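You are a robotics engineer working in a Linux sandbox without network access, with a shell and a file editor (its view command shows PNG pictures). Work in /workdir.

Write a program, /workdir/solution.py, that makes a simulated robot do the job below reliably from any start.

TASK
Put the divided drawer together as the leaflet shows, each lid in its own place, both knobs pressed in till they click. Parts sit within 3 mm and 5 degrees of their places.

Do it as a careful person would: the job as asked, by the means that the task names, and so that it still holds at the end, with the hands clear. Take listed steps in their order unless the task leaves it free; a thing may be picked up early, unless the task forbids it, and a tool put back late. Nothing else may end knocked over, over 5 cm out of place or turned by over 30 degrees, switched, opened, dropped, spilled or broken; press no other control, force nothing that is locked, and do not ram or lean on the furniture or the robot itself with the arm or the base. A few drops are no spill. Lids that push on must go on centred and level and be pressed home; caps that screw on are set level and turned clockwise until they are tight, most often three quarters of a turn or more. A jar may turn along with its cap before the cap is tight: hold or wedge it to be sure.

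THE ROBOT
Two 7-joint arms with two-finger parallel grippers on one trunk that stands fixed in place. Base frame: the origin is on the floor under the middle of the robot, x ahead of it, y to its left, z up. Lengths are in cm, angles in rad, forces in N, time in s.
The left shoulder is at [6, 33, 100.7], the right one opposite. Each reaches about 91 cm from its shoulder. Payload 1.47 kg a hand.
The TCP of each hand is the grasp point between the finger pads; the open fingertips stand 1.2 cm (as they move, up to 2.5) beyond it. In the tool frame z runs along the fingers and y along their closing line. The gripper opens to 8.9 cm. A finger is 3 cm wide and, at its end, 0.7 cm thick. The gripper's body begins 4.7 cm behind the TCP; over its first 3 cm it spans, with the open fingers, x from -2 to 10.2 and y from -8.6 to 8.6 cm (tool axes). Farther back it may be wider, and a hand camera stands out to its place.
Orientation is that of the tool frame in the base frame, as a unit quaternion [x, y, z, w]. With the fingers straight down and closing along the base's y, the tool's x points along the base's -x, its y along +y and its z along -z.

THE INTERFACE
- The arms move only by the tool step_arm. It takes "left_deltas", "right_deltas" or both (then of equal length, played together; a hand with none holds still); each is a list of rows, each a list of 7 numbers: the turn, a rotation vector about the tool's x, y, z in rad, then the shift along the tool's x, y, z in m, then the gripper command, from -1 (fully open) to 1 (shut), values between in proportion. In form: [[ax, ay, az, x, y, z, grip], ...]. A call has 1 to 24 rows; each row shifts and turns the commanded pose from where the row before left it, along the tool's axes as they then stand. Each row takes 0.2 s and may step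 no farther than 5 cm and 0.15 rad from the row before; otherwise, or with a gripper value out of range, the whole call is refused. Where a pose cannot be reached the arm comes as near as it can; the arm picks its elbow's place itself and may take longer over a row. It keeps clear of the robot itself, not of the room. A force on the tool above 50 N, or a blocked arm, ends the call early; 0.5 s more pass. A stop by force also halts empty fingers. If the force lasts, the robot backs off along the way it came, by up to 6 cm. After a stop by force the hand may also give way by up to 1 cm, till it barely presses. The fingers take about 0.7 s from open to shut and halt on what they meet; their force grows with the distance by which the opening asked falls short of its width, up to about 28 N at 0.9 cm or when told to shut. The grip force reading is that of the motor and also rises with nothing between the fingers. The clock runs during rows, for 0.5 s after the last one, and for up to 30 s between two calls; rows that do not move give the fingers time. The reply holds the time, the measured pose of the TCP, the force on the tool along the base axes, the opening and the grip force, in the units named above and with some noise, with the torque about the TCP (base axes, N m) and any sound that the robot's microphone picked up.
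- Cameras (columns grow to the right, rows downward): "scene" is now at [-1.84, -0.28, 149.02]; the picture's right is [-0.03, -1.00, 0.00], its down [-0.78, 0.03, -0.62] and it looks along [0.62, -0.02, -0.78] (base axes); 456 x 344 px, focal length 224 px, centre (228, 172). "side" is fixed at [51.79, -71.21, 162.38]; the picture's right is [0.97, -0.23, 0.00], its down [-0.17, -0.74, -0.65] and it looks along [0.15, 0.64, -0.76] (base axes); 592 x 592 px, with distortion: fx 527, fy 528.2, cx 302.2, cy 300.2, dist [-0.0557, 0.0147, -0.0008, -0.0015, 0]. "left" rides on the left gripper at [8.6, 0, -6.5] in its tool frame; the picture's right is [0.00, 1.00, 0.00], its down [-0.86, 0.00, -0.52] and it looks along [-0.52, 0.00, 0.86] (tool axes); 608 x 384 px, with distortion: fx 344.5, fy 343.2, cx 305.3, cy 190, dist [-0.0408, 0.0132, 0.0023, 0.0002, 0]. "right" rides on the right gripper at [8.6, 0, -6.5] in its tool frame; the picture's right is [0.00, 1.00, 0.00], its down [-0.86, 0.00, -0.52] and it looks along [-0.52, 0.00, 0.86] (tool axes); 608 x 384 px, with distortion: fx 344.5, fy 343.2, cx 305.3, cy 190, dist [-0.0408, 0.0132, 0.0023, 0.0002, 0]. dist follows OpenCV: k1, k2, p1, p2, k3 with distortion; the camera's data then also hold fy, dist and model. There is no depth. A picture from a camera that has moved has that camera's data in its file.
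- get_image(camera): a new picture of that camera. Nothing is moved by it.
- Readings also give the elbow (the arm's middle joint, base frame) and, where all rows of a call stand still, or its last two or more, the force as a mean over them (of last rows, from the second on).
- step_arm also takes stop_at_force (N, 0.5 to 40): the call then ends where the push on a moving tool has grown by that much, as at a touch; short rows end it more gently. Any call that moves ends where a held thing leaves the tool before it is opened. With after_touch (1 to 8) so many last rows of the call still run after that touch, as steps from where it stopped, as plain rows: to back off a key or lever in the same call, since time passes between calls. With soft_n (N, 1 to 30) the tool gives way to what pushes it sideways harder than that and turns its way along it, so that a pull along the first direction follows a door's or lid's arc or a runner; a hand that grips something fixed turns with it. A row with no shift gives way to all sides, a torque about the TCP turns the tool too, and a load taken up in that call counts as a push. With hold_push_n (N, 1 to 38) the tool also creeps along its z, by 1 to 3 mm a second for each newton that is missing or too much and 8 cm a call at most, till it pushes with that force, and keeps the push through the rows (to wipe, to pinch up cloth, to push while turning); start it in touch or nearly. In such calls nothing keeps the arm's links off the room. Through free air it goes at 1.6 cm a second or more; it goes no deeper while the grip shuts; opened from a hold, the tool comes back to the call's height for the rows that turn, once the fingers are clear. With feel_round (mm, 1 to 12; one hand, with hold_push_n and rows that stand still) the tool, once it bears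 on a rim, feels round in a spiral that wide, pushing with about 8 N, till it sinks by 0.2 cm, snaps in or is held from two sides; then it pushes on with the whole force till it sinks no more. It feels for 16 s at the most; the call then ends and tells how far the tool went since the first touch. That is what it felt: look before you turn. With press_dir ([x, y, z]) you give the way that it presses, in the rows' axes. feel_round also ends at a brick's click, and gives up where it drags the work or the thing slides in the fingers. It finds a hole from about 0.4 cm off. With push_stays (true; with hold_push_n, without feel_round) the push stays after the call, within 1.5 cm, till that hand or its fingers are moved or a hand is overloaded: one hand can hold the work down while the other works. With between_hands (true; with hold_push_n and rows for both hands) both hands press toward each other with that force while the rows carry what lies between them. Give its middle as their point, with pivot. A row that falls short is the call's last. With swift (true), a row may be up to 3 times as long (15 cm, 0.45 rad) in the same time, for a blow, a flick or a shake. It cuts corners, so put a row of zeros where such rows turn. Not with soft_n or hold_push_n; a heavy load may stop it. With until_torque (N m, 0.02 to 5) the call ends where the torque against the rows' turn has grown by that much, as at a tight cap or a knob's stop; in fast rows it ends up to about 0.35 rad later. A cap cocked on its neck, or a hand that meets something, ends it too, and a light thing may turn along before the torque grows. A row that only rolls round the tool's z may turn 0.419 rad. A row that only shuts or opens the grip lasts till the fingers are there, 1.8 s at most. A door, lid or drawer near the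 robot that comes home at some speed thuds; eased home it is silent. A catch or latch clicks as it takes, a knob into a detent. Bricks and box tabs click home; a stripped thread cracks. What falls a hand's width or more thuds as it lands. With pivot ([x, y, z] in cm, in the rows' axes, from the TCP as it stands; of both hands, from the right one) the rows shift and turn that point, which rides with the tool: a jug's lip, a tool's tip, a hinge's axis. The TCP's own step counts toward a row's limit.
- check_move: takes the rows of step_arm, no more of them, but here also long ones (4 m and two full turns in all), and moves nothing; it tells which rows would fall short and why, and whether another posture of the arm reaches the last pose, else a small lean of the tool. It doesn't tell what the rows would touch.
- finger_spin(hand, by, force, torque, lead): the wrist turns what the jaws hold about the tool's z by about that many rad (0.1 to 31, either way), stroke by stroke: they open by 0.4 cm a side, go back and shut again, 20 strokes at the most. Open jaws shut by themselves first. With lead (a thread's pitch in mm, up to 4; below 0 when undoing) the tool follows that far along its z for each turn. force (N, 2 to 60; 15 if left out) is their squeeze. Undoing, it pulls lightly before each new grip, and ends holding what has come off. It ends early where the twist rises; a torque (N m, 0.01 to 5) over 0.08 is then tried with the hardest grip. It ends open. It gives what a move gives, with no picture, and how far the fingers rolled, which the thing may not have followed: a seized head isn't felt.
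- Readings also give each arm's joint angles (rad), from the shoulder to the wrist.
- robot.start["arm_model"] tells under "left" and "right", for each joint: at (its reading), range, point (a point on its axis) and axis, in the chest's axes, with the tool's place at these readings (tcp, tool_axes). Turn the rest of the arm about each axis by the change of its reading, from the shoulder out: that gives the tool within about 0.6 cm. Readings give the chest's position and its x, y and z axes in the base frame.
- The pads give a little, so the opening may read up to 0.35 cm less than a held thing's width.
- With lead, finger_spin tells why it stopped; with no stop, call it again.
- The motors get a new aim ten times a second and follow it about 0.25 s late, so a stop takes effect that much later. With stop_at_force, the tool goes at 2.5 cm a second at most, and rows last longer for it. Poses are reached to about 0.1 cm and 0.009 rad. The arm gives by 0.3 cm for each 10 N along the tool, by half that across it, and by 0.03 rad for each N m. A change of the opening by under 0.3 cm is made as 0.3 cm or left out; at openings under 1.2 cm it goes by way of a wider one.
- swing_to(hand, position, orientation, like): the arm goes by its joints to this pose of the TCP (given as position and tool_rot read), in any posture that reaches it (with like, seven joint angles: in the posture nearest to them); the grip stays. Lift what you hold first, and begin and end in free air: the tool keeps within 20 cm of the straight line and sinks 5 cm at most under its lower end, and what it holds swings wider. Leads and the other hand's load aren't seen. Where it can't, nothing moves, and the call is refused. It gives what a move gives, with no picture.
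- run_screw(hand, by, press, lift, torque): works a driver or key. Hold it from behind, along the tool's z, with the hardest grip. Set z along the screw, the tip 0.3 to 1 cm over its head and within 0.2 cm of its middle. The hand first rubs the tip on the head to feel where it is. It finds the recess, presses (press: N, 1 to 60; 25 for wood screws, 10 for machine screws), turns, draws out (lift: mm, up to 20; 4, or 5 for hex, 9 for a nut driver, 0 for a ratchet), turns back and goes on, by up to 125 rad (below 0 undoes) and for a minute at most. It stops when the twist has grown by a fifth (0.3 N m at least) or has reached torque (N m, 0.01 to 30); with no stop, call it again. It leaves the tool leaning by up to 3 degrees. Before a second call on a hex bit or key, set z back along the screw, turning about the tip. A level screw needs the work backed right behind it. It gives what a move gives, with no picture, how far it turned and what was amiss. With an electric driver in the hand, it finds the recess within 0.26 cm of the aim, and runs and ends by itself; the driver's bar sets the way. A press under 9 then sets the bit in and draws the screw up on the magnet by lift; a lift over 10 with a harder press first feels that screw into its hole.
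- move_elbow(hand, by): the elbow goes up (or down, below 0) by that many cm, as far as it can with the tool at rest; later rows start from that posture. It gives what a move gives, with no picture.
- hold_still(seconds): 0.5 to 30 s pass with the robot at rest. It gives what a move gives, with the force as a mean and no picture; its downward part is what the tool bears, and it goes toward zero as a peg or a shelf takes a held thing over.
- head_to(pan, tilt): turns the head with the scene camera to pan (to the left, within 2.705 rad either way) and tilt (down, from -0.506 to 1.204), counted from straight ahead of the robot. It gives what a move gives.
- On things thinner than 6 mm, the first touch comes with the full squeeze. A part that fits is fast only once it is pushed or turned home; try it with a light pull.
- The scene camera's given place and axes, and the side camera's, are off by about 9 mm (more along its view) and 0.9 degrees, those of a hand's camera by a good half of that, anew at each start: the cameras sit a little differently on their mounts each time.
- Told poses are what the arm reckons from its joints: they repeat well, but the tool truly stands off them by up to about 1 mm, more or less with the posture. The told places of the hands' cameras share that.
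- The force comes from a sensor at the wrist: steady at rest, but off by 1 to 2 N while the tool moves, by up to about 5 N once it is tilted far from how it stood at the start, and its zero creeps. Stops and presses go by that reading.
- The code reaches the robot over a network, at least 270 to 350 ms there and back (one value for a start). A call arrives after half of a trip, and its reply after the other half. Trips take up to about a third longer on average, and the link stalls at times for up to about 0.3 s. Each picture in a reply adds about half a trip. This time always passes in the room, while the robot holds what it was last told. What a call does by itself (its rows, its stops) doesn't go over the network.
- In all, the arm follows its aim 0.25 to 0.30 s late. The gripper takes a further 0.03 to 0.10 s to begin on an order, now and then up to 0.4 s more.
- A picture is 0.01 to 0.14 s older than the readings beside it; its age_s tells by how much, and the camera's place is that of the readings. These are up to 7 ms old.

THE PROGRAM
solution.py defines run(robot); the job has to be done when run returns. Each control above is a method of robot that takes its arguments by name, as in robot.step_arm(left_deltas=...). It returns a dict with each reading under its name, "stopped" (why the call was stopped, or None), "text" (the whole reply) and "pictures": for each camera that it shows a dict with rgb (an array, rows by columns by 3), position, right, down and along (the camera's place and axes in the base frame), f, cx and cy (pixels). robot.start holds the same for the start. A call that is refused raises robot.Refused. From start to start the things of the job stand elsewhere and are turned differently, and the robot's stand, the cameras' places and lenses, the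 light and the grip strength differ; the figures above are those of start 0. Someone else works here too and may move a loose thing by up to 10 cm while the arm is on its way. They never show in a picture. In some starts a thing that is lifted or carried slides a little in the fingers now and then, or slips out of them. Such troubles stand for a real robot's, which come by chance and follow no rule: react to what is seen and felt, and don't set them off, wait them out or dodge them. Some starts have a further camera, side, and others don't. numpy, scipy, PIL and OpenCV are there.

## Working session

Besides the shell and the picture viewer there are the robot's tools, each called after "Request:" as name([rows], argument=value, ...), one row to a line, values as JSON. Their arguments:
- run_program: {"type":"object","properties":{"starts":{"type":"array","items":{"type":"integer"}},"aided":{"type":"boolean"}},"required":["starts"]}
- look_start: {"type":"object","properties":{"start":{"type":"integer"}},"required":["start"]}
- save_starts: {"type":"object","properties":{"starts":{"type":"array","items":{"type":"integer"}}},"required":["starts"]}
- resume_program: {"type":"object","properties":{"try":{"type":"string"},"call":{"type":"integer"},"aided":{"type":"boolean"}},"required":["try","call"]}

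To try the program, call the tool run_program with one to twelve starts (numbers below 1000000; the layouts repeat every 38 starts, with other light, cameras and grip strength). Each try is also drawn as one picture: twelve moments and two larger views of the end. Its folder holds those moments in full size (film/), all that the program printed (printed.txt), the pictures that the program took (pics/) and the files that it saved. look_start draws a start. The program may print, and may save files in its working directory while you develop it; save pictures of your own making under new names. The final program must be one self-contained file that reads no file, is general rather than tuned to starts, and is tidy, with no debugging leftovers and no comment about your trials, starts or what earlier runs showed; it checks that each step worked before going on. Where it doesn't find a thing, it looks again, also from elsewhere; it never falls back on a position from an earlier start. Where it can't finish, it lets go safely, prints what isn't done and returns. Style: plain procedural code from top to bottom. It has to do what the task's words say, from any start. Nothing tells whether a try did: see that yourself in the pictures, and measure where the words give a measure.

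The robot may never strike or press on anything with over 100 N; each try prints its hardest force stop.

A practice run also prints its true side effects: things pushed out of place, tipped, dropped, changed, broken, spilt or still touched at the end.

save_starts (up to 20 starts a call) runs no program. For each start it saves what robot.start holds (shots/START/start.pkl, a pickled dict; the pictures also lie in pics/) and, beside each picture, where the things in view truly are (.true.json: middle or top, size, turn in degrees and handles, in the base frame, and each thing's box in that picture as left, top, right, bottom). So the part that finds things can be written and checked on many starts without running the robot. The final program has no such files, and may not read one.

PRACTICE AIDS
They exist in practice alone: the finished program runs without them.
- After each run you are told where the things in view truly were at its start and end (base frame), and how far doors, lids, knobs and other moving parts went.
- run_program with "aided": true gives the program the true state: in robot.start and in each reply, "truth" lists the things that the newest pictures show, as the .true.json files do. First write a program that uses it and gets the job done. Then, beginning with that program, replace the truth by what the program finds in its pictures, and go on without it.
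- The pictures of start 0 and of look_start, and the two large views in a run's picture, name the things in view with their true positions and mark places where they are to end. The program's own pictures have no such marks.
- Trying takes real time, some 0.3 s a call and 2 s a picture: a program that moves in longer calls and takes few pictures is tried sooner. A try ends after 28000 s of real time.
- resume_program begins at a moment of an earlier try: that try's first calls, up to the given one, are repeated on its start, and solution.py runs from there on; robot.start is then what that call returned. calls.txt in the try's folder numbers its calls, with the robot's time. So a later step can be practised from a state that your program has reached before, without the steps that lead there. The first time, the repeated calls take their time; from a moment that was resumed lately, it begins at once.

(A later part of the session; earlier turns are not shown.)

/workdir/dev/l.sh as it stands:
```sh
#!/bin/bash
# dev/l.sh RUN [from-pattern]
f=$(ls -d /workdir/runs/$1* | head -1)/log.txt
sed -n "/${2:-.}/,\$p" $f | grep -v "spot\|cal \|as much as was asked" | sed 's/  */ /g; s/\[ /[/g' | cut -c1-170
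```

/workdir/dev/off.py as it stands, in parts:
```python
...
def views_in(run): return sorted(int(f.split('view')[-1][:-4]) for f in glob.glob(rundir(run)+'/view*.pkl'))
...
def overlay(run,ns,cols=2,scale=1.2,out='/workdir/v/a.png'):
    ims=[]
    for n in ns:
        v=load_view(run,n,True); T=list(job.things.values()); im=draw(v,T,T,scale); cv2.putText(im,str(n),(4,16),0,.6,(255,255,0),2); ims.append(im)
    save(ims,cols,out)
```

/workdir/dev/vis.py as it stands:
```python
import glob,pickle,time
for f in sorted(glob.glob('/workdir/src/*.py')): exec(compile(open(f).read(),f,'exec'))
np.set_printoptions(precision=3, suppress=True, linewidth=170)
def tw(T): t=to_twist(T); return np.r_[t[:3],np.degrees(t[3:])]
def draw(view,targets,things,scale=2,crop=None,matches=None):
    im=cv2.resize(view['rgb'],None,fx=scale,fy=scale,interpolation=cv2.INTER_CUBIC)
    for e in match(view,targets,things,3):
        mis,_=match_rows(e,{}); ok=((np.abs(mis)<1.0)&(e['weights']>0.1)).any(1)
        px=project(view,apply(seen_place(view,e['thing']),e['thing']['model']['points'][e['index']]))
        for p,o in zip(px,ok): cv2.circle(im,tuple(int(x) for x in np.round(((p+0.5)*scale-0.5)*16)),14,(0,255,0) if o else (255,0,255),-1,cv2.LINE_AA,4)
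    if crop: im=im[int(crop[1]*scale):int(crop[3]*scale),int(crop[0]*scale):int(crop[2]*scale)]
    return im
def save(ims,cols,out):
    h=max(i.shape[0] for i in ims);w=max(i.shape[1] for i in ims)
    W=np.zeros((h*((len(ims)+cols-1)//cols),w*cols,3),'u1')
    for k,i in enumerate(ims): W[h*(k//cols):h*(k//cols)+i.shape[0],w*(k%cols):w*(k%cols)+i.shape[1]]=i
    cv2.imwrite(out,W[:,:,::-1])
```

Request:
run_program(starts=[130,119,150,114,133,121,144,117,122,147,127,139])

```text
start 130: the program crashed; ended at 1002 s after 458 calls; force stops 0; side effects: drawer short2 is still touched; picture: runs/025_start130/film.png
truly, at the start (base frame, cm): drawer bottom middle [74.9, 14.1, 74.5], turned -103.0 degrees; left drawer side middle [72.7, 38.5, 78.1], turned -90.0 degrees; right drawer side middle [75.7, -6.5, 78.1], turned -90.0 degrees; drawer back middle [72.0, 52.0, 77.6], turned 0.0 degrees; oak drawer front middle [72.0, 57.0, 78.1], turned 0.0 degrees; long divider middle [72.0, 47.5, 76.6], turned 0.0 degrees; long divider middle [72.0, 43.0, 76.6], turned 0.0 degrees; short divider middle [75.0, -11.0, 76.6], turned 0.0 degrees; short divider middle [75.0, -15.5, 76.6], turned 0.0 degrees; short divider middle [75.0, -20.0, 76.6], turned 0.0 degrees; short divider middle [75.0, -24.5, 76.6], turned 0.0 degrees; walnut lid middle [64.7, -33.4, 75.3], turned 112.0 degrees; maple lid middle [78.6, -37.5, 75.3], turned 55.0 degrees; cherry lid middle [59.3, 28.0, 75.3], turned -178.0 degrees; walnut knob middle [58.1, 2.1, 76.9], turned -90.0 degrees; walnut knob middle [58.1, -3.1, 76.9], turned -90.0 degrees
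truly, at the end (base frame, cm): drawer bottom middle [63.7, 20.2, 74.5], turned -89.0 degrees; left drawer side middle [63.4, 33.4, 77.5], turned -89.0 degrees; right drawer side middle [64.1, 6.9, 77.5], turned -89.0 degrees; drawer back middle [71.1, 20.2, 78.0], turned -89.0 degrees; oak drawer front middle [54.5, 20.0, 77.5], turned -89.0 degrees; long divider middle [65.6, 20.2, 77.0], turned -89.0 degrees; long divider middle [60.4, 20.1, 77.0], turned -89.0 degrees; short divider middle [62.8, 27.9, 77.0], turned 1.0 degrees; short divider middle [65.3, -23.7, 85.6], turned 0.0 degrees; short divider middle [75.0, -20.0, 76.6], turned 0.0 degrees; short divider middle [75.0, -24.5, 76.6], turned 0.0 degrees; walnut lid middle [64.7, -33.4, 75.3], turned 112.0 degrees; maple lid middle [78.6, -37.5, 75.3], turned 55.0 degrees; cherry lid middle [62.1, -11.2, 75.3], turned -180.0 degrees; walnut knob middle [58.1, 2.1, 76.9], turned -90.0 degrees; walnut knob middle [58.1, -3.1, 76.9], turned -90.0 degrees
Traceback (most recent call last):
  File "solution.py", line 1962, in run
    build()
    ~~~~~^^
  File "solution.py", line 1947, in build
    insist(put_in, *step)
    ~~~~~~^^^^^^^^^^^^^^^
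  File "solution.py", line 1902, in insist
    return step(*arguments)
  File "solution.py", line 1853, in put_in
    sight(hand, seat(thing["home"], hosts), spots)
                     ~~~~~^^^^^^^^
KeyError: 'home'

start 119: the program ran to its end; ended at 1614 s after 784 calls; force stops 0; side effects: none; picture: runs/025_start119/film.png
truly, at the start (base frame, cm): drawer bottom middle [71.1, 12.6, 74.5], turned 141.0 degrees; left drawer side middle [72.7, 33.5, 78.1], turned -90.0 degrees; right drawer side middle [75.7, -11.5, 78.1], turned -90.0 degrees; drawer back middle [72.0, 47.0, 77.6], turned 0.0 degrees; oak drawer front middle [72.0, 52.0, 78.1], turned 0.0 degrees; long divider middle [72.0, 42.5, 76.6], turned 0.0 degrees; long divider middle [72.0, 38.0, 76.6], turned 0.0 degrees; short divider middle [75.0, -16.0, 76.6], turned 0.0 degrees; short divider middle [75.0, -20.5, 76.6], turned 0.0 degrees; short divider middle [75.0, -25.0, 76.6], turned 0.0 degrees; short divider middle [75.0, -29.5, 76.6], turned 0.0 degrees; walnut lid middle [57.3, -24.6, 75.3], turned -66.0 degrees; maple lid middle [58.6, -36.1, 75.3], turned 59.0 degrees; cherry lid middle [59.5, -15.1, 75.3], turned 149.0 degrees; walnut knob middle [58.1, -2.9, 76.9], turned -90.0 degrees; walnut knob middle [58.1, -8.1, 76.9], turned -90.0 degrees
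truly, at the end (base frame, cm): drawer bottom middle [69.5, 15.5, 74.5], turned 90.0 degrees; left drawer side middle [69.8, 28.7, 77.5], turned -91.0 degrees; right drawer side middle [69.7, 2.2, 77.5], turned -91.0 degrees; drawer back middle [77.1, 15.4, 78.0], turned -90.0 degrees; oak drawer front middle [60.6, 15.5, 77.5], turned -90.0 degrees; long divider middle [71.6, 15.4, 77.0], turned -90.0 degrees; long divider middle [66.4, 15.5, 77.0], turned -90.0 degrees; short divider middle [69.1, 23.3, 77.0], turned 180.0 degrees; short divider middle [69.0, 18.1, 77.0], turned 0.0 degrees; short divider middle [69.0, 12.9, 77.0], turned 0.0 degrees; short divider middle [69.0, 7.7, 77.0], turned 0.0 degrees; walnut lid middle [69.0, 20.6, 79.6], turned -1.0 degrees; maple lid middle [69.0, 15.5, 79.6], turned 90.0 degrees; cherry lid middle [69.0, 10.3, 79.6], turned 180.0 degrees; walnut knob middle [58.9, 20.7, 77.8], turned -90.0 degrees; walnut knob middle [58.9, 10.3, 77.8], turned -90.0 degrees
The drawer is put together.

start 150: the program ran to its end; ended at 1580 s after 769 calls; force stops 0; side effects: none; picture: runs/025_start150/film.png
truly, at the start (base frame, cm): drawer bottom middle [69.3, 8.1, 74.5], turned -58.0 degrees; left drawer side middle [72.7, 33.5, 78.1], turned -90.0 degrees; right drawer side middle [75.7, -11.5, 78.1], turned -90.0 degrees; drawer back middle [72.0, 47.0, 77.6], turned 0.0 degrees; oak drawer front middle [72.0, 52.0, 78.1], turned 0.0 degrees; long divider middle [72.0, 42.5, 76.6], turned 0.0 degrees; long divider middle [72.0, 38.0, 76.6], turned 0.0 degrees; short divider middle [75.0, -16.0, 76.6], turned 0.0 degrees; short divider middle [75.0, -20.5, 76.6], turned 0.0 degrees; short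 divider middle [75.0, -25.0, 76.6], turned 0.0 degrees; short divider middle [75.0, -29.5, 76.6], turned 0.0 degrees; walnut lid middle [59.6, -20.2, 75.3], turned -133.0 degrees; maple lid middle [84.2, -38.5, 75.3], turned 133.0 degrees; cherry lid middle [60.2, -32.3, 75.3], turned -169.0 degrees; walnut knob middle [58.1, -2.9, 76.9], turned -90.0 degrees; walnut knob middle [58.1, -8.1, 76.9], turned -90.0 degrees
truly, at the end (base frame, cm): drawer bottom middle [70.6, 15.2, 74.5], turned -90.0 degrees; left drawer side middle [70.8, 28.5, 77.5], turned -90.0 degrees; right drawer side middle [71.0, 1.9, 77.5], turned -90.0 degrees; drawer back middle [78.3, 15.3, 78.0], turned -90.0 degrees; oak drawer front middle [61.7, 15.2, 77.5], turned -90.0 degrees; long divider middle [72.8, 15.2, 77.0], turned -90.0 degrees; long divider middle [67.6, 15.2, 77.0], turned -90.0 degrees; short divider middle [70.2, 23.0, 77.0], turned -180.0 degrees; short divider middle [70.2, 17.8, 77.0], turned 0.0 degrees; short divider middle [70.2, 12.6, 77.0], turned 0.0 degrees; short divider middle [70.3, 7.4, 77.0], turned 0.0 degrees; walnut lid middle [70.2, 20.4, 79.6], turned -90.0 degrees; maple lid middle [70.2, 15.2, 79.6], turned -180.0 degrees; cherry lid middle [70.3, 10.0, 79.6], turned -180.0 degrees; walnut knob middle [60.0, 20.4, 77.8], turned -90.0 degrees; walnut knob middle [60.0, 10.0, 77.8], turned -90.0 degrees
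The drawer is put together.

start 114: the program ran to its end; ended at 1679 s after 791 calls; force stops 0; side effects: none; picture: runs/025_start114/film.png
truly, at the start (base frame, cm): drawer bottom middle [73.4, 11.0, 74.5], turned 27.0 degrees; left drawer side middle [72.7, 28.5, 78.1], turned -90.0 degrees; right drawer side middle [75.7, -16.5, 78.1], turned -90.0 degrees; drawer back middle [72.0, 42.0, 77.6], turned 0.0 degrees; oak drawer front middle [72.0, 47.0, 78.1], turned 0.0 degrees; long divider middle [72.0, 37.5, 76.6], turned 0.0 degrees; long divider middle [72.0, 33.0, 76.6], turned 0.0 degrees; short divider middle [75.0, -21.0, 76.6], turned 0.0 degrees; short divider middle [75.0, -25.5, 76.6], turned 0.0 degrees; short divider middle [75.0, -30.0, 76.6], turned 0.0 degrees; short divider middle [75.0, -34.5, 76.6], turned 0.0 degrees; walnut lid middle [58.2, -42.0, 75.3], turned 77.0 degrees; maple lid middle [61.2, -33.3, 75.3], turned 172.0 degrees; cherry lid middle [88.2, -10.6, 75.3], turned 14.0 degrees; walnut knob middle [58.1, -7.9, 76.9], turned -90.0 degrees; walnut knob middle [58.1, -13.1, 76.9], turned -90.0 degrees
truly, at the end (base frame, cm): drawer bottom middle [69.8, 10.2, 74.5], turned 89.0 degrees; left drawer side middle [70.4, 23.4, 77.5], turned -91.0 degrees; right drawer side middle [69.8, -3.1, 77.5], turned -91.0 degrees; drawer back middle [77.5, 10.1, 78.0], turned -91.0 degrees; oak drawer front middle [60.9, 10.3, 77.5], turned -91.0 degrees; long divider middle [72.0, 10.1, 77.0], turned -91.0 degrees; long divider middle [66.8, 10.2, 77.0], turned -91.0 degrees; short divider middle [69.6, 18.0, 77.0], turned -1.0 degrees; short divider middle [69.5, 12.8, 77.0], turned -1.0 degrees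; short divider middle [69.3, 7.6, 77.0], turned -1.0 degrees; short divider middle [69.2, 2.4, 77.0], turned -1.0 degrees; walnut lid middle [69.6, 15.4, 79.6], turned 89.0 degrees; maple lid middle [69.5, 10.1, 79.6], turned 179.0 degrees; cherry lid middle [69.3, 5.0, 79.6], turned -2.0 degrees; walnut knob middle [59.1, 5.2, 77.8], turned -91.0 degrees; walnut knob middle [59.3, 15.6, 77.8], turned -91.0 degrees
The drawer is put together.

start 133: the program ran to its end; ended at 1682 s after 804 calls; force stops 0; side effects: none; picture: runs/025_start133/film.png
truly, at the start (base frame, cm): drawer bottom middle [75.2, 1.8, 74.5], turned -172.0 degrees; left drawer side middle [72.7, 23.5, 78.1], turned -90.0 degrees; right drawer side middle [75.7, -21.5, 78.1], turned -90.0 degrees; drawer back middle [72.0, 37.0, 77.6], turned 0.0 degrees; oak drawer front middle [72.0, 42.0, 78.1], turned 0.0 degrees; long divider middle [72.0, 32.5, 76.6], turned 0.0 degrees; long divider middle [72.0, 28.0, 76.6], turned 0.0 degrees; short divider middle [75.0, -26.0, 76.6], turned 0.0 degrees; short divider middle [75.0, -30.5, 76.6], turned 0.0 degrees; short divider middle [75.0, -35.0, 76.6], turned 0.0 degrees; short divider middle [75.0, -39.5, 76.6], turned 0.0 degrees; walnut lid middle [69.8, -12.8, 75.3], turned -107.0 degrees; maple lid middle [58.5, -27.1, 75.3], turned -8.0 degrees; cherry lid middle [71.4, -51.4, 75.3], turned -112.0 degrees; walnut knob middle [58.1, -12.9, 76.9], turned -90.0 degrees; walnut knob middle [58.1, -18.1, 76.9], turned -90.0 degrees
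truly, at the end (base frame, cm): drawer bottom middle [69.5, 5.1, 74.5], turned 90.0 degrees; left drawer side middle [69.8, 18.3, 77.5], turned -90.0 degrees; right drawer side middle [69.7, -8.2, 77.5], turned -90.0 degrees; drawer back middle [77.1, 5.0, 78.0], turned -90.0 degrees; oak drawer front middle [60.5, 5.1, 77.5], turned -90.0 degrees; long divider middle [71.7, 5.0, 77.0], turned -90.0 degrees; long divider middle [66.5, 5.1, 77.0], turned -90.0 degrees; short divider middle [69.1, 12.8, 77.0], turned 0.0 degrees; short divider middle [69.0, 7.6, 77.0], turned 0.0 degrees; short divider middle [69.0, 2.4, 77.0], turned 0.0 degrees; short divider middle [69.0, -2.8, 77.0], turned 0.0 degrees; walnut lid middle [69.1, 10.2, 79.6], turned -90.0 degrees; maple lid middle [69.1, 5.0, 79.6], turned 0.0 degrees; cherry lid middle [69.0, -0.2, 79.6], turned -90.0 degrees; walnut knob middle [58.8, -0.1, 77.8], turned -90.0 degrees; walnut knob middle [58.9, 10.3, 77.8], turned -90.0 degrees
The drawer is put together.

start 121: the program ran to its end; ended at 1484 s after 758 calls; force stops 0; side effects: none; picture: runs/025_start121/film.png
truly, at the start (base frame, cm): drawer bottom middle [55.1, 2.4, 74.5], turned 124.0 degrees; left drawer side middle [62.7, 23.5, 78.1], turned -90.0 degrees; right drawer side middle [65.7, -21.5, 78.1], turned -90.0 degrees; drawer back middle [62.0, 37.0, 77.6], turned 0.0 degrees; oak drawer front middle [62.0, 42.0, 78.1], turned 0.0 degrees; long divider middle [62.0, 32.5, 76.6], turned 0.0 degrees; long divider middle [62.0, 28.0, 76.6], turned 0.0 degrees; short divider middle [65.0, -26.0, 76.6], turned 0.0 degrees; short divider middle [65.0, -30.5, 76.6], turned 0.0 degrees; short divider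 middle [65.0, -35.0, 76.6], turned 0.0 degrees; short divider middle [65.0, -39.5, 76.6], turned 0.0 degrees; walnut lid middle [64.4, -51.2, 75.3], turned -74.0 degrees; maple lid middle [47.3, -33.5, 75.3], turned 67.0 degrees; cherry lid middle [77.0, 6.7, 75.3], turned 78.0 degrees; walnut knob middle [48.1, -12.9, 76.9], turned -90.0 degrees; walnut knob middle [48.1, -18.1, 76.9], turned -90.0 degrees
truly, at the end (base frame, cm): drawer bottom middle [60.3, 5.9, 74.5], turned 91.0 degrees; left drawer side middle [60.4, 19.2, 77.5], turned -89.0 degrees; right drawer side middle [60.7, -7.3, 77.5], turned -89.0 degrees; drawer back middle [67.9, 6.0, 78.0], turned -89.0 degrees; oak drawer front middle [51.3, 5.8, 77.5], turned -89.0 degrees; long divider middle [62.5, 6.0, 77.0], turned -89.0 degrees; long divider middle [57.3, 5.9, 77.0], turned -89.0 degrees; short divider middle [59.8, 13.7, 77.0], turned 1.0 degrees; short divider middle [59.8, 8.5, 77.0], turned 1.0 degrees; short divider middle [59.9, 3.3, 77.0], turned 1.0 degrees; short divider middle [60.0, -1.9, 77.0], turned 1.0 degrees; walnut lid middle [59.8, 11.1, 79.6], turned -89.0 degrees; maple lid middle [59.9, 5.9, 79.6], turned 91.0 degrees; cherry lid middle [59.9, 0.7, 79.6], turned 90.0 degrees; walnut knob middle [49.7, 0.6, 77.8], turned -89.0 degrees; walnut knob middle [49.6, 11.0, 77.8], turned -89.0 degrees
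The drawer is put together.

start 144: the program ran to its end; ended at 1746 s after 824 calls; force stops 0; side effects: none; picture: runs/025_start144/film.png
truly, at the start (base frame, cm): drawer bottom middle [60.6, 2.1, 74.5], turned -174.0 degrees; left drawer side middle [67.7, 18.5, 78.1], turned -90.0 degrees; right drawer side middle [70.7, -26.5, 78.1], turned -90.0 degrees; drawer back middle [67.0, 32.0, 77.6], turned 0.0 degrees; oak drawer front middle [67.0, 37.0, 78.1], turned 0.0 degrees; long divider middle [67.0, 27.5, 76.6], turned 0.0 degrees; long divider middle [67.0, 23.0, 76.6], turned 0.0 degrees; short divider middle [70.0, -31.0, 76.6], turned 0.0 degrees; short divider middle [70.0, -35.5, 76.6], turned 0.0 degrees; short divider middle [70.0, -40.0, 76.6], turned 0.0 degrees; short divider middle [70.0, -44.5, 76.6], turned 0.0 degrees; walnut lid middle [56.7, -34.8, 75.3], turned -61.0 degrees; maple lid middle [65.3, -18.1, 75.3], turned 164.0 degrees; cherry lid middle [75.1, -19.3, 75.3], turned 21.0 degrees; walnut knob middle [53.1, -17.9, 76.9], turned -90.0 degrees; walnut knob middle [53.1, -23.1, 76.9], turned -90.0 degrees
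truly, at the end (base frame, cm): drawer bottom middle [65.5, 0.4, 74.5], turned 91.0 degrees; left drawer side middle [65.5, 13.7, 77.5], turned -88.0 degrees; right drawer side middle [66.0, -12.8, 77.5], turned -88.0 degrees; drawer back middle [73.1, 0.6, 78.0], turned -89.0 degrees; oak drawer front middle [56.6, 0.2, 77.5], turned -89.0 degrees; long divider middle [67.7, 0.5, 77.0], turned -89.0 degrees; long divider middle [62.5, 0.4, 77.0], turned -89.0 degrees; short divider middle [64.9, 8.2, 77.0], turned 2.0 degrees; short divider middle [65.1, 3.0, 77.0], turned 2.0 degrees; short divider middle [65.2, -2.2, 77.0], turned 2.0 degrees; short divider middle [65.3, -7.4, 77.0], turned 2.0 degrees; walnut lid middle [65.0, 5.6, 79.6], turned -89.0 degrees; maple lid middle [65.1, 0.4, 79.6], turned -179.0 degrees; cherry lid middle [65.2, -4.7, 79.6], turned 1.0 degrees; walnut knob middle [55.0, -5.1, 77.8], turned -89.0 degrees; walnut knob middle [54.8, 5.3, 77.8], turned -89.0 degrees
The drawer is put together.

start 117: the program ran to its end; ended at 900 s after 431 calls; force stops 0; side effects: none; picture: runs/025_start117/film.png
truly, at the start (base frame, cm): drawer bottom middle [73.5, 14.7, 74.5], turned -92.0 degrees; left drawer side middle [67.7, 38.5, 78.1], turned -90.0 degrees; right drawer side middle [70.7, -6.5, 78.1], turned -90.0 degrees; drawer back middle [67.0, 52.0, 77.6], turned 0.0 degrees; oak drawer front middle [67.0, 57.0, 78.1], turned 0.0 degrees; long divider middle [67.0, 47.5, 76.6], turned 0.0 degrees; long divider middle [67.0, 43.0, 76.6], turned 0.0 degrees; short divider middle [70.0, -11.0, 76.6], turned 0.0 degrees; short divider middle [70.0, -15.5, 76.6], turned 0.0 degrees; short divider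 middle [70.0, -20.0, 76.6], turned 0.0 degrees; short divider middle [70.0, -24.5, 76.6], turned 0.0 degrees; walnut lid middle [57.9, -33.8, 75.3], turned -39.0 degrees; maple lid middle [71.9, -32.5, 75.3], turned 29.0 degrees; cherry lid middle [55.8, 20.5, 75.3], turned -113.0 degrees; walnut knob middle [53.1, 2.1, 76.9], turned -90.0 degrees; walnut knob middle [53.1, -3.1, 76.9], turned -90.0 degrees
truly, at the end (base frame, cm): drawer bottom middle [59.1, 20.3, 74.5], turned -88.0 degrees; left drawer side middle [58.8, 33.5, 77.5], turned -87.0 degrees; right drawer side middle [59.8, 7.0, 77.5], turned -87.0 degrees; drawer back middle [66.6, 20.6, 78.0], turned -88.0 degrees; oak drawer front middle [50.0, 19.8, 77.5], turned -88.0 degrees; long divider middle [61.2, 20.3, 77.0], turned -88.0 degrees; long divider middle [56.0, 20.1, 77.0], turned -88.0 degrees; short divider middle [58.3, 28.0, 77.0], turned 2.0 degrees; short divider middle [65.4, 1.4, 76.0], turned 0.0 degrees; short divider middle [70.0, -20.0, 76.6], turned 0.0 degrees; short divider middle [70.0, -24.5, 76.6], turned 0.0 degrees; walnut lid middle [57.9, -33.8, 75.3], turned -39.0 degrees; maple lid middle [71.9, -32.5, 75.3], turned 29.0 degrees; cherry lid middle [55.5, -11.1, 75.3], turned -90.0 degrees; walnut knob middle [53.1, 2.1, 76.9], turned -90.0 degrees; walnut knob middle [53.1, -3.1, 76.9], turned -90.0 degrees
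Not finished: the short divider 2 is lost. Not in place: short divider 2, short divider 3, short divider 4, left knob, right knob, walnut lid, maple lid, cherry lid.

start 122: the program ran to its end; ended at 1936 s after 886 calls; force stops 0; side effects: none; picture: runs/025_start122/film.png
truly, at the start (base frame, cm): drawer bottom middle [65.0, 8.0, 74.5], turned -179.0 degrees; left drawer side middle [67.7, 18.5, 78.1], turned -90.0 degrees; right drawer side middle [70.7, -26.5, 78.1], turned -90.0 degrees; drawer back middle [67.0, 32.0, 77.6], turned 0.0 degrees; oak drawer front middle [67.0, 37.0, 78.1], turned 0.0 degrees; long divider middle [67.0, 27.5, 76.6], turned 0.0 degrees; long divider middle [67.0, 23.0, 76.6], turned 0.0 degrees; short divider middle [70.0, -31.0, 76.6], turned 0.0 degrees; short divider middle [70.0, -35.5, 76.6], turned 0.0 degrees; short divider middle [70.0, -40.0, 76.6], turned 0.0 degrees; short divider middle [70.0, -44.5, 76.6], turned 0.0 degrees; walnut lid middle [63.8, -6.1, 75.3], turned 38.0 degrees; maple lid middle [64.5, -54.8, 75.3], turned 81.0 degrees; cherry lid middle [55.2, -43.1, 75.3], turned 115.0 degrees; walnut knob middle [53.1, -17.9, 76.9], turned -90.0 degrees; walnut knob middle [53.1, -23.1, 76.9], turned -90.0 degrees
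truly, at the end (base frame, cm): drawer bottom middle [67.2, 0.4, 74.5], turned 95.0 degrees; left drawer side middle [66.2, 13.6, 77.5], turned -85.0 degrees; right drawer side middle [68.6, -12.8, 77.5], turned -85.0 degrees; drawer back middle [74.7, 1.1, 78.0], turned -85.0 degrees; oak drawer front middle [58.2, -0.4, 77.5], turned -85.0 degrees; long divider middle [69.3, 0.6, 77.0], turned -85.0 degrees; long divider middle [64.1, 0.2, 77.0], turned -85.0 degrees; short divider middle [66.0, 8.2, 77.0], turned 5.0 degrees; short divider middle [66.5, 3.0, 77.0], turned 5.0 degrees; short divider middle [67.0, -2.2, 77.0], turned 5.0 degrees; short divider middle [67.4, -7.4, 77.0], turned 5.0 degrees; walnut lid middle [66.3, 5.6, 79.6], turned 5.0 degrees; maple lid middle [66.7, 0.3, 79.6], turned 95.0 degrees; cherry lid middle [67.2, -4.8, 79.6], turned 95.0 degrees; walnut knob middle [57.1, -5.7, 77.8], turned -85.0 degrees; walnut knob middle [56.1, 4.7, 77.8], turned -85.0 degrees
The drawer is put together.

start 147: the program ran to its end; ended at 1217 s after 476 calls; force stops 0; side effects: drawer front is still touched; picture: runs/025_start147/film.png
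truly, at the start (base frame, cm): drawer bottom middle [74.4, 10.1, 74.5], turned 171.0 degrees; left drawer side middle [67.7, 38.5, 78.1], turned -90.0 degrees; right drawer side middle [70.7, -6.5, 78.1], turned -90.0 degrees; drawer back middle [67.0, 52.0, 77.6], turned 0.0 degrees; oak drawer front middle [67.0, 57.0, 78.1], turned 0.0 degrees; long divider middle [67.0, 47.5, 76.6], turned 0.0 degrees; long divider middle [67.0, 43.0, 76.6], turned 0.0 degrees; short divider middle [70.0, -11.0, 76.6], turned 0.0 degrees; short divider middle [70.0, -15.5, 76.6], turned 0.0 degrees; short divider middle [70.0, -20.0, 76.6], turned 0.0 degrees; short divider middle [70.0, -24.5, 76.6], turned 0.0 degrees; walnut lid middle [54.1, -18.4, 75.3], turned 134.0 degrees; maple lid middle [65.0, -37.1, 75.3], turned 13.0 degrees; cherry lid middle [54.7, 15.3, 75.3], turned 135.0 degrees; walnut knob middle [53.1, 2.1, 76.9], turned -90.0 degrees; walnut knob middle [53.1, -3.1, 76.9], turned -90.0 degrees
truly, at the end (base frame, cm): drawer bottom middle [58.8, 20.8, 74.5], turned 90.0 degrees; left drawer side middle [60.1, 34.0, 77.5], turned -90.0 degrees; right drawer side middle [59.2, 7.5, 77.5], turned -90.0 degrees; drawer back middle [67.0, 20.7, 78.0], turned -92.0 degrees; oak drawer front middle [50.4, 20.9, 83.9], turned -91.0 degrees; long divider middle [67.0, 47.5, 76.6], turned 0.0 degrees; long divider middle [67.0, 43.0, 76.6], turned 0.0 degrees; short divider middle [70.0, -11.0, 76.6], turned 0.0 degrees; short divider middle [70.0, -15.5, 76.6], turned 0.0 degrees; short divider middle [70.0, -20.0, 76.6], turned 0.0 degrees; short divider middle [70.0, -24.5, 76.6], turned 0.0 degrees; walnut lid middle [54.1, -18.4, 75.3], turned 134.0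 degrees; maple lid middle [65.0, -37.1, 75.3], turned 13.0 degrees; cherry lid middle [55.6, 62.5, 75.3], turned -90.0 degrees; walnut knob middle [53.1, -3.1, 76.9], turned -90.0 degrees
Not finished: the front does not go down its grooves. Not in place: long divider 1, long divider 2, front, short divider 1, short divider 2, short divider 3, short divider 4, left knob, right knob, walnut lid, maple lid, cherry lid.
The hands could not be cleared: the left arm was stopped: stopped in row 5 (left hand): the force on the tool changed by as much as was asked; the commanded pose now lies on the row's line, as far along as the tool got.

start 127: the program ran to its end; ended at 1515 s after 741 calls; force stops 0; side effects: none; picture: runs/025_start127/film.png
truly, at the start (base frame, cm): drawer bottom middle [76.3, 5.4, 74.5], turned -71.0 degrees; left drawer side middle [67.7, 28.5, 78.1], turned -90.0 degrees; right drawer side middle [70.7, -16.5, 78.1], turned -90.0 degrees; drawer back middle [67.0, 42.0, 77.6], turned 0.0 degrees; oak drawer front middle [67.0, 47.0, 78.1], turned 0.0 degrees; long divider middle [67.0, 37.5, 76.6], turned 0.0 degrees; long divider middle [67.0, 33.0, 76.6], turned 0.0 degrees; short divider middle [70.0, -21.0, 76.6], turned 0.0 degrees; short divider middle [70.0, -25.5, 76.6], turned 0.0 degrees; short divider middle [70.0, -30.0, 76.6], turned 0.0 degrees; short divider middle [70.0, -34.5, 76.6], turned 0.0 degrees; walnut lid middle [55.6, -31.8, 75.3], turned 154.0 degrees; maple lid middle [60.8, -43.0, 75.3], turned -98.0 degrees; cherry lid middle [59.3, 16.0, 75.3], turned -84.0 degrees; walnut knob middle [53.1, -7.9, 76.9], turned -90.0 degrees; walnut knob middle [53.1, -13.1, 76.9], turned -90.0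 degrees
truly, at the end (base frame, cm): drawer bottom middle [64.5, 10.0, 74.5], turned -90.0 degrees; left drawer side middle [64.7, 23.2, 77.5], turned -90.0 degrees; right drawer side middle [64.7, -3.3, 77.5], turned -90.0 degrees; drawer back middle [72.1, 9.9, 78.0], turned -90.0 degrees; oak drawer front middle [55.6, 9.9, 77.5], turned -90.0 degrees; long divider middle [66.7, 10.0, 77.0], turned -90.0 degrees; long divider middle [61.5, 10.0, 77.0], turned -90.0 degrees; short divider middle [64.1, 17.7, 77.0], turned 0.0 degrees; short divider middle [64.1, 12.5, 77.0], turned 0.0 degrees; short divider middle [64.1, 7.3, 77.0], turned 0.0 degrees; short divider middle [64.1, 2.1, 77.0], turned 0.0 degrees; walnut lid middle [64.1, 15.1, 79.6], turned -180.0 degrees; maple lid middle [64.1, 9.9, 79.6], turned -89.0 degrees; cherry lid middle [64.1, 4.8, 79.6], turned -90.0 degrees; walnut knob middle [53.9, 4.7, 77.8], turned -90.0 degrees; walnut knob middle [53.9, 15.1, 77.8], turned -90.0 degrees
The drawer is put together.

start 139: the program ran to its end; ended at 504 s after 221 calls; force stops 0; side effects: none; picture: runs/025_start139/film.png
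truly, at the start (base frame, cm): drawer bottom middle [68.1, 4.1, 74.5], turned 72.0 degrees; left drawer side middle [62.7, 23.5, 78.1], turned -90.0 degrees; right drawer side middle [65.7, -21.5, 78.1], turned -90.0 degrees; drawer back middle [62.0, 37.0, 77.6], turned 0.0 degrees; oak drawer front middle [62.0, 42.0, 78.1], turned 0.0 degrees; long divider middle [62.0, 32.5, 76.6], turned 0.0 degrees; long divider middle [62.0, 28.0, 76.6], turned 0.0 degrees; short divider middle [65.0, -26.0, 76.6], turned 0.0 degrees; short divider middle [65.0, -30.5, 76.6], turned 0.0 degrees; short divider middle [65.0, -35.0, 76.6], turned 0.0 degrees; short divider middle [65.0, -39.5, 76.6], turned 0.0 degrees; walnut lid middle [48.7, -28.9, 75.3], turned -170.0 degrees; maple lid middle [51.5, -36.4, 75.3], turned 0.0 degrees; cherry lid middle [52.3, -51.2, 75.3], turned 141.0 degrees; walnut knob middle [48.1, -12.9, 76.9], turned -90.0 degrees; walnut knob middle [48.1, -18.1, 76.9], turned -90.0 degrees
truly, at the end (base frame, cm): drawer bottom middle [54.0, 4.9, 74.5], turned 91.0 degrees; left drawer side middle [53.8, 18.2, 77.5], turned -89.0 degrees; right drawer side middle [54.2, -8.4, 77.5], turned -89.0 degrees; drawer back middle [61.3, 5.1, 78.0], turned -89.0 degrees; oak drawer front middle [61.6, 38.6, 76.9], turned -7.0 degrees; long divider middle [62.0, 32.5, 76.6], turned 0.0 degrees; long divider middle [62.0, 28.0, 76.6], turned 0.0 degrees; short divider middle [65.0, -26.0, 76.6], turned 0.0 degrees; short divider middle [65.0, -30.5, 76.6], turned 0.0 degrees; short divider middle [65.0, -35.0, 76.6], turned 0.0 degrees; short divider middle [65.0, -39.5, 76.6], turned 0.0 degrees; walnut lid middle [48.7, -28.9, 75.3], turned -170.0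 degrees; maple lid middle [51.5, -36.4, 75.3], turned 0.0 degrees; cherry lid middle [52.3, -51.2, 75.3], turned 141.0 degrees; walnut knob middle [48.1, -12.9, 76.9], turned -90.0 degrees; walnut knob middle [48.1, -18.1, 76.9], turned -90.0 degrees
Not finished: the front is lost. Not in place: long divider 1, long divider 2, front, short divider 1, short divider 2, short divider 3, short divider 4, left knob, right knob, walnut lid, maple lid, cherry lid.
```

```bash
cd /workdir; for s in 130 117; do echo == $s; dev/l.sh 025_start$s "CHECKPOINT s6" | cut -c1-150 | grep -v "in hand\|step\|bears" | head -50; done
```

```text
== 130
[439] CHECKPOINT s6 cpu 53.866 robot time 955.5
[439] aside short divider 2 right [72.572 0.956 74. 0. 0. 0. ] 2.121
[445] take short divider 2 right [-0.037 -0.014 0.018 -0.146 0.008 -0.016] 0.996 0.976 232
[450] gripped 0.6 27.1 [-0.03 0.94 0.2 ]
[451] first 0.993 [0.023 0.009 -0.019 0.02 0.056 0.018]
[458] find drawer 0.823 [0.008 0.012 -0.074 -0.068 -0.047 -0.124] 0.763
== 117
[389] CHECKPOINT s6 cpu 44.566 robot time 813.0
[389] PUT short divider 2 right 5.281 [-0.587 0. 4.553 176.693 -0. 34.346] [-0.55 2.6 1. 0. 0. 0. ]
[394] take short divider 2 right [-0.025 -0.015 0.005 0.003 0.003 -0.171] 0.986 0.833 144
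[399] gripped 0.59 27.6 [0.11 0.05 1.52]
[400] first 0.833 [0.003 0.015 0.004 -0.001 0.017 0.122]
[402] SETBACK the right arm was stopped: stopped in row 10 (right hand): the held thing left the tool; the commanded pose is now the measured one
[408] find drawer 0.788 [-0.003 0.06 -0.013 -0.051 -0.072 -0.052] 0.774
[408] SETBACK the short divider 2 is lost
[413] find drawer 0.789 [-0.058 0.006 -0.071 -0.017 0.027 -0.002] 0.826
[413] SETBACK the short divider 2 is lost
[418] find drawer 0.8 [0.021 -0.078 -0.072 -0.013 0.049 -0.006] 0.847
[418] SETBACK the short divider 2 is lost
[423] find drawer 0.77 [-0.001 0.015 -0.048 0.007 -0.081 0.025] 0.753
[423] SETBACK the short divider 2 is lost
[428] find drawer 0.779 [0.011 -0.026 -0.075 -0.04 -0.017 -0.017] 0.778
[428] SETBACK the short divider 2 is lost
```

```bash
cd /workdir; dev/l.sh 025_start147 "CHECKPOINT bottom" | grep -v "in hand" | cut -c1-150 | head -75
```

```text
[152] CHECKPOINT bottom cpu 42.811 robot time 412.7
[152] PUT left side left 0.042 [0.7 0. 6.189 180. 0. 0. ] [-0.55 13.25 0. 0. 0. 0. ]
[157] take left side left [0.002 0.015 0.023 0.028 -0.002 0.017] 0.944 0.788 177
[162] gripped 1.08 28.2 [-0.34 0.93 0.49]
[163] first 0.801 [-0.013 -0.062 -0.002 0.013 0.023 0.005]
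[166] sight 0.918 [0.036 0.068 0.084 -0.048 0.001 -0.082] held [-0.01 -0.054 -0.002 0.008 0.01 0.005] 0.93
[170] on table [0.127 -0.926 0.067 0.171 0.104 -0.213] [-0.4 0.6 1. -9. 9. 1. ]
[171] slid [0.071 0.024 0.058 -0.288 0.22 -0.099] [-0.07 0.35 0.09 -8. -8. 0. ]
[176] inspect left side [-0.01 0.15 -0.04] [-0.01 0.13 -0.01] 0.85 260 0.893 [58.463 20.201 -0.168]
[176] CHECKPOINT s0 cpu 43.306 robot time 461.5
[176] PUT right side right 0.738 [0.7 0. 6.189 180. 0. 0. ] [-0.55 -13.25 0. 0. 0. 0. ]
[181] take right side right [-0.025 -0.005 0.041 -0.002 -0.024 -0.026] 0.944 0.817 179
[186] gripped 1.08 28.6 [0.1 -0.18 -0.68]
[187] first 0.726 [0.068 0.03 -0.006 -0.007 0.085 0.14 ]
[190] sight 0.693 [-0.214 0.087 -0.019 0.153 0.007 0.156] held [0.075 0.037 -0.006 -0.013 0.012 0.013] 0.821
[194] on table [-0.071 0.766 -0.067 0.183 0.188 -0.14 ] [-1.4 -0.3 2.8 -20. 12. 2. ]
[195] slid [-0.151 -0.054 -0.076 0.069 -0.041 -0.025] [-0.4 0.82 -0.25 -14. -12. -3. ]
[200] inspect right side [-0.44 0.08 -0.07] [-0.44 0.11 -0.03] 0.858 281 0.87 [58.396 20.246 0.11 ]
[200] CHECKPOINT s1 cpu 43.845 robot time 509.8
[200] PUT back left 0.658 [-0. -0. 5.189 0. 180. 0. ] [7.5 0. 1. 0. 0. 90. ]
[205] take back left [-0.014 -0.016 0.013 -0.026 -0.034 -0.13 ] 0.949 0.907 178
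[210] gripped 1.08 28.0 [-0.21 0.39 0.37]
[211] first 0.762 [0.029 0.048 -0.008 -0.004 -0.067 -0.032]
[216] sight 0.899 [0.068 0.072 -0.086 0.238 0.1 -0.146] held [0.02 0.046 -0.01 -0.012 -0.014 0.001] 0.879
[220] tail left side [-0.134 0.005 0.145] [-0.38 0.03 0.09 -2. -4. 0. ]
[221] tail left side [-0.073 -0.014 -0.015] [-0.28 0.05 0.44 5. -3. 0. ]
[222] tail left side [-0.021 -0.033 -0.044] [-0.47 -0.05 1.72 19. -6. 0. ]
[223] tail left side [-0.133 -0.055 -0.195] [-0.42 0.11 -0.07 -3. -4. 0. ]
[224] tail left side [-0.116 0.008 -0.207] [-0.19 0.17 0.07 0. -6. -4. ]
[225] tail left side [-0.054 0.011 -0.435] [-0.36 -0.05 0.12 -1. -3. -5. ]
[226] tail left side [-0.114 0.01 -0.515] [-0.2 0.26 0.26 -3. -3. -4. ]
[228] tail right side [0.084 -0.017 0.13 ] [0.04 0.04 0. -2. -2. 1. ]
[229] tail right side [0.083 0.013 -0.03 ] [-0.08 0.16 -0.06 -7. -3. 1. ]
[230] tail right side [0.143 0.014 -0.11 ] [-0.25 0.04 0.08 -5. -5. 0. ]
[231] tail right side [0.134 -0.016 -0.31 ] [-0.43 0.15 0.13 -5. -5. -1. ]
[232] tail right side [0.034 -0.028 -0.34 ] [-0.41 0.37 0.08 -3. -6. 1. ]
[233] tail right side [0.123 0.08 -0.569] [-0.29 0.2 0.01 -2. -1. -5. ]
[234] over [0.086 0.005 4.941 0.069 0.031 -0.113]
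[236] step [0.042 -0.026 0.74 0.067 0.193 -0.113] [0.27 0.7 1.06 -16. -6. -1. ]
[236] bears -14.982
[237] step [0.02 -0.044 0.7 -0.013 0.111 -0.275] [-0.2 -0.29 1.3 -16. 2. -4. ]
[238] step [0.028 -0.046 0.61 0.066 0.355 -0.275] [-0.37 0.96 2.71 -26. 4. -4. ]
[238] bears -9.61
[239] step [0.024 -0.044 0.561 -0.012 -0.051 0.049] [-0.24 -0.16 1.28 -15. 1. -1. ]
[240] step [0.043 -0.081 0.46 -0.095 0.192 0.049] [-0.88 1. 3.7 -22. 1. -7. ]
[245] inspect back [0.06 -0.01 -0.07] [-0.03 -0.03 0.01] 0.935 278 0.851 [58.409 20.362 -0.222]
[245] CHECKPOINT s2 cpu 44.678 robot time 605.8
[245] PUT front left 0.626 [0. 0. 6.2 180. 0. 0. ] [-8.95 0. 0. 0. 0. -90. ]
[250] take front left [-0.017 -0.023 -0.012 -0.259 0.104 -0.148] 0.924 0.767 185
[255] gripped 1.79 28.0 [-0.64 2.77 0.41]
[256] first 0.694 [-0.04 -0.037 -0.002 0.002 0.045 -0.162]
[261] sight 0.882 [0.002 0.082 0.012 0.086 0.052 -0.5 ] held [-0.035 -0.05 0.004 -0.01 -0.014 -0.009] 0.931
[264] over [-0.054 0.014 6.654 0.065 0.547 -0.185]
[266] step [-0.055 0.033 6.533 0.147 0.466 -0.185] [-0.3 0.07 4.83 -8. -3. 0. ]
[266] bears 1.698
[267] step [-0.009 0.045 6.523 0.069 0.222 -0.185] [0.22 0.28 4.92 -19. 3. -4. ]
[267] bears 3.947
[268] step [-0.001 0.024 6.523 0.07 0.06 -0.023] [0.37 -0.37 4.77 -27. 0. 3. ]
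[268] bears 5.724
[269] step [-0.043 0.144 6.273 0.07 0.06 -0.023] [1.26 0.52 -1.81 -30. -6. 5. ]
[269] bears 29.899
[270] step [-0.032 0.054 6.253 0.07 0.06 -0.023] [1.34 0.69 -1.79 -32. -3. 1. ]
[270] bears 31.969
[271] step [0.027 0.056 6.243 -0.01 -0.021 -0.185] [1.01 0.72 -1.95 -32. -7. 1. ]
[271] bears 31.941
[272] step [-0.005 0.065 6.303 -0.008 -0.184 0.139] [1.56 0.59 -1.43 -33. -13. 13. ]
[272] SETBACK the front does not go down its grooves
[276] find drawer 0.803 [0.028 0.153 0.08 -0.188 0.053 -0.026] 0.758
[280] SLID front [0.004 0.036 -0.506 -0.008 0.084 0.138]
[284] SLID front [0.013 -0.014 -0.525 0.001 0.157 0.005]
[288] sight 0.889 [0.511 0.05 -0.118 0.147 -0.058 -0.144] held [0.147 0.034 0.029 -0. -0.001 0.003] 0.708
[291] over [-0.013 0. 6.57 0.07 0.059 -0.062]
[292] step [0.007 0.031 6.421 0.154 -0.183 0.1 ] [-0.04 0.17 1.48 -19. -5. 5. ]
[292] bears 12.66
[294] step [0.027 0.02 6.391 -0.008 -0.185 -0.466] [-0.02 -0.02 3.65 -23. -5. -6. ]
```

```bash
cd /workdir; dev/l.sh 025_start147 "PUT front" | cut -c1-130 | awk 'NR<14 || NR>24' | grep -v "bears" | head -90
```

```text
[245] PUT front left 0.626 [0. 0. 6.2 180. 0. 0. ] [-8.95 0. 0. 0. 0. -90. ]
[250] take front left [-0.017 -0.023 -0.012 -0.259 0.104 -0.148] 0.924 0.767 185
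[255] gripped 1.79 28.0 [-0.64 2.77 0.41]
[256] first 0.694 [-0.04 -0.037 -0.002 0.002 0.045 -0.162]
[259] in hand 0.82 0.82 0.0
[261] in hand 0.81 0.82 -0.005
[261] sight 0.882 [0.002 0.082 0.012 0.086 0.052 -0.5 ] held [-0.035 -0.05 0.004 -0.01 -0.014 -0.009] 0.931
[263] in hand 0.81 0.82 0.0
[264] over [-0.054 0.014 6.654 0.065 0.547 -0.185]
[266] step [-0.055 0.033 6.533 0.147 0.466 -0.185] [-0.3 0.07 4.83 -8. -3. 0. ]
[267] step [-0.009 0.045 6.523 0.069 0.222 -0.185] [0.22 0.28 4.92 -19. 3. -4. ]
[280] in hand 0.44 0.6 0.506
[280] SLID front [0.004 0.036 -0.506 -0.008 0.084 0.138]
[282] in hand 0.62 0.62 -0.058
[284] in hand 0.45 0.61 0.525
[284] SLID front [0.013 -0.014 -0.525 0.001 0.157 0.005]
[286] in hand 0.64 0.65 -0.024
[288] in hand 0.6 0.6 -0.025
[288] sight 0.889 [0.511 0.05 -0.118 0.147 -0.058 -0.144] held [0.147 0.034 0.029 -0. -0.001 0.003] 0.708
[290] in hand 0.63 0.63 -0.023
[291] over [-0.013 0. 6.57 0.07 0.059 -0.062]
[292] step [0.007 0.031 6.421 0.154 -0.183 0.1 ] [-0.04 0.17 1.48 -19. -5. 5. ]
[294] step [0.027 0.02 6.391 -0.008 -0.185 -0.466] [-0.02 -0.02 3.65 -23. -5. -6. ]
[295] step [0.007 0.03 6.261 -0.008 -0.185 -0.387] [0.33 0.63 1.94 -18. -7. 11. ]
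[296] step [-0.033 0.01 6.29 -0.012 0.139 0.1 ] [0.71 0.2 1.12 -18. -8. 14. ]
[298] step [0.048 -0.02 6.151 -0.087 -0.429 -0.387] [0.15 0.15 2.28 -27. -4. 7. ]
[300] step [0.048 -0.041 5.981 -0.331 -0.35 -0.549] [0.06 0.18 1.66 -20. -4. 6. ]
[303] step [0.056 0.031 5.661 -0.252 -0.107 0.1 ] [0.36 0.69 2.38 -31. -5. 9. ]
[305] step [0.048 0.011 5.511 0.156 -0.345 -0.225] [0.77 0.69 2.4 -27. -3. 10. ]
[314] step [0.027 0.021 0.821 0.072 -0.103 -0.062] [0.14 0.3 4.75 28. -3. 21. ]
[315] step [0.02 -0.11 0.791 -0.008 -0.185 -0.225] [0.53 0.24 5.78 26. -6. 15. ]
[316] step [-0.1 -0.133 0.791 -0.09 -0.105 -0.225] [-0.9 1.98 6.93 -10. 0. 2. ]
[321] inspect front [-0.01 -0.25 0.97] [0. -0.23 1.01] 0.907 333 0.86 [58.801 20.641 -1.213]
[323] inspect front [0.02 -0.26 1.01] [-0. -0.28 0.97] 0.876 695 0.855 [58.809 20.624 -1.205]
[325] inspect front [0.01 -0.26 1. ] [0.01 -0.26 0.96] 0.876 1135 0.859 [58.823 20.645 -1.21 ]
[325] SETBACK the front does not sit in its place
[330] find drawer 0.879 [-0.024 0.051 0.002 -0.129 0.091 0.05 ] 0.792
[330] PUT front left 0.633 [0. 0. 6.2 180. 0. 0. ] [-8.95 0. 0. 0. 0. -90. ]
[335] take front left [-0.1 0.049 -0.062 0.255 0.165 -0.084] 0.93 0.779 185
[340] gripped 1.79 28.3 [-0.64 0.48 -0.01]
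[341] first 0.798 [-0.008 0.01 0.019 -0.012 0.039 -0.11 ]
[344] in hand 0.77 0.77 0.002
[346] in hand 0.76 0.76 -0.015
[346] sight 0.881 [0.027 0.018 -0.013 -0.047 0.069 0.258] held [0. 0.005 0.014 -0.015 -0.009 -0.022] 0.826
[348] in hand 0.79 0.79 0.0
[349] over [0.05 0.021 6.572 0.316 -0.367 -0.104]
[362] step [0.006 0.03 1.022 0.393 0.039 -0.104] [0.11 -0.26 1.21 18. -3. 5. ]
[364] step [-0.013 0.031 0.982 0.311 0.119 0.058] [0.08 0.04 3.17 29. -4. 5. ]
[365] step [-0.027 -0.007 0.952 0.152 -0.206 -0.105] [-0.03 1.31 5.42 6. 0. -1. ]
[366] step [0.083 0.036 0.942 0.07 -0.126 -0.105] [0.24 0.83 2.44 -16. 0. -10. ]
[367] step [0.092 0.094 0.932 0.232 -0.124 0.058] [-1.26 0.57 6.14 28. 3. 12. ]
[368] step [-0.078 0.062 0.892 0.152 -0.206 -0.105] [-0.93 1.75 7.63 7. 3. -3. ]
[369] step [-0.017 0.003 0.892 0.152 -0.206 0.057] [-0.17 2.19 5.73 -21. 2. -11. ]
[370] step [-0.011 0.198 0.852 0.476 -0.203 -0.104] [2.78 1.57 4.25 -19. -5. -12. ]
[370] SETBACK the front does not go down its grooves
[374] find drawer 0.773 [-0.574 0.04 0.136 -0.21 0.163 0.745] 0.76
[378] in hand 0.3 0.74 0.992
[378] SLID front [-0.017 -0.021 -0.992 -0.001 -0.072 0.087]
[380] in hand 0.73 0.73 -0.006
[382] in hand 0.73 0.8 0.341
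[382] sight 0.91 [0.658 0.084 -0.129 0.205 -0.103 -0.235] held [-0.034 -0.017 -0. 0.002 0.01 -0.008] 0.617
[384] in hand 0.79 0.8 0.338
[385] over [0.068 -0.07 6.569 0.153 -0.033 -0.515]
[396] step [0.078 -0.04 1.309 0.317 -0.193 -0.594] [0.66 -0.24 0.84 13. -7. -8. ]
[397] step [0.068 -0.04 1.259 0.235 -0.114 -0.515] [0.52 -0.63 3.46 5. -4. -10. ]
[398] step [0.068 -0.04 1.259 0.155 -0.195 -0.515] [-0.58 -0.08 7.03 22. 5. 2. ]
[399] step [0.097 0.03 1.259 0.237 -0.276 -0.515] [-0.31 0.19 7.01 9. 9. 8. ]
[400] step [0.108 0.011 1.239 0.237 -0.276 -0.515] [-0.28 0.5 7.24 -6. 11. -16. ]
[401] step [0.045 0.16 1.199 0.48 -0.354 -0.352] [1.23 1.09 6.47 9. -10. 3. ]
[402] step [-0.002 -0.033 1.189 -0.006 -0.359 -0.353] [-0.02 2.74 6.28 3. 4. -9. ]
[403] step [-0.021 -0.053 1.159 0.074 -0.277 -0.353] [-0.19 2.44 6.18 -3. 2. -12. ]
[404] step [-0.006 0.179 1.099 0.479 -0.192 -0.352] [3.21 1.85 4.54 10. -22. -4. ]
[404] SETBACK the front does not go down its grooves
[408] find drawer 0.806 [-0.48 -0.111 0.134 -0.122 0.112 0.645] 0.75
[412] in hand 0.74 0.76 0.202
[414] in hand 0.71 0.74 0.192
[414] sight 0.876 [0.634 0.061 -0.168 0.106 -0.043 -0.594] held [0.054 0.004 -0.095 -0.003 0.032 0.011] 0.724
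[416] in hand 0.79 0.79 0.173
[417] over [-0.031 -0.04 6.639 -0.012 -0.003 -0.064]
[431] step [0.039 0.031 1.059 0.072 -0.245 -0.064] [0.44 0.39 4.44 9. -3. 3. ]
[432] step [-0.01 -0.069 1.039 0.15 -0.001 -0.064] [0.82 0.37 5.94 13. -6. 6. ]
[433] step [-0.06 -0.092 1.039 -0.174 -0.005 -0.065] [-1.14 1.52 7.12 -1. 1. -6. ]
[434] step [0.029 -0.008 1.009 0.067 0.079 0.098] [1.48 1.2 3.18 18. -10. -1. ]
[435] step [-0.021 -0.03 1.029 0.068 0.079 -0.064] [0.32 2.08 2.91 13. -13. 5. ]
[436] step [-0.111 -0.042 1.009 0.068 0.079 -0.064] [0.17 2.25 2.84 -9. -11. -4. ]
[437] step [-0.091 -0.032 1.009 -0.012 -0.003 -0.064] [-1.55 3.42 6.98 7. -1. 0. ]
[438] step [-0.007 0.252 0.969 0.474 0.003 -0.063] [2.81 0.98 5.38 -27. -23. -17. ]
[438] SETBACK the front does not go down its grooves
[442] find drawer 0.677 [-0.363 -0.087 0.127 -0.17 -0.004 0.463] 0.771
[446] in hand 0.72 0.72 0.099
```

```bash
cd /workdir; python3 - <<'E'
exec(open('/workdir/dev/off.py').read())
print([n for n in views_in('025_start147') if 255<n<335])
overlay('025_start147',[261,276,286,288],scale=1.35)
E
```

```text
[256, 259, 261, 263, 276, 280, 282, 284, 286, 288, 290, 321, 323, 325, 330]
```

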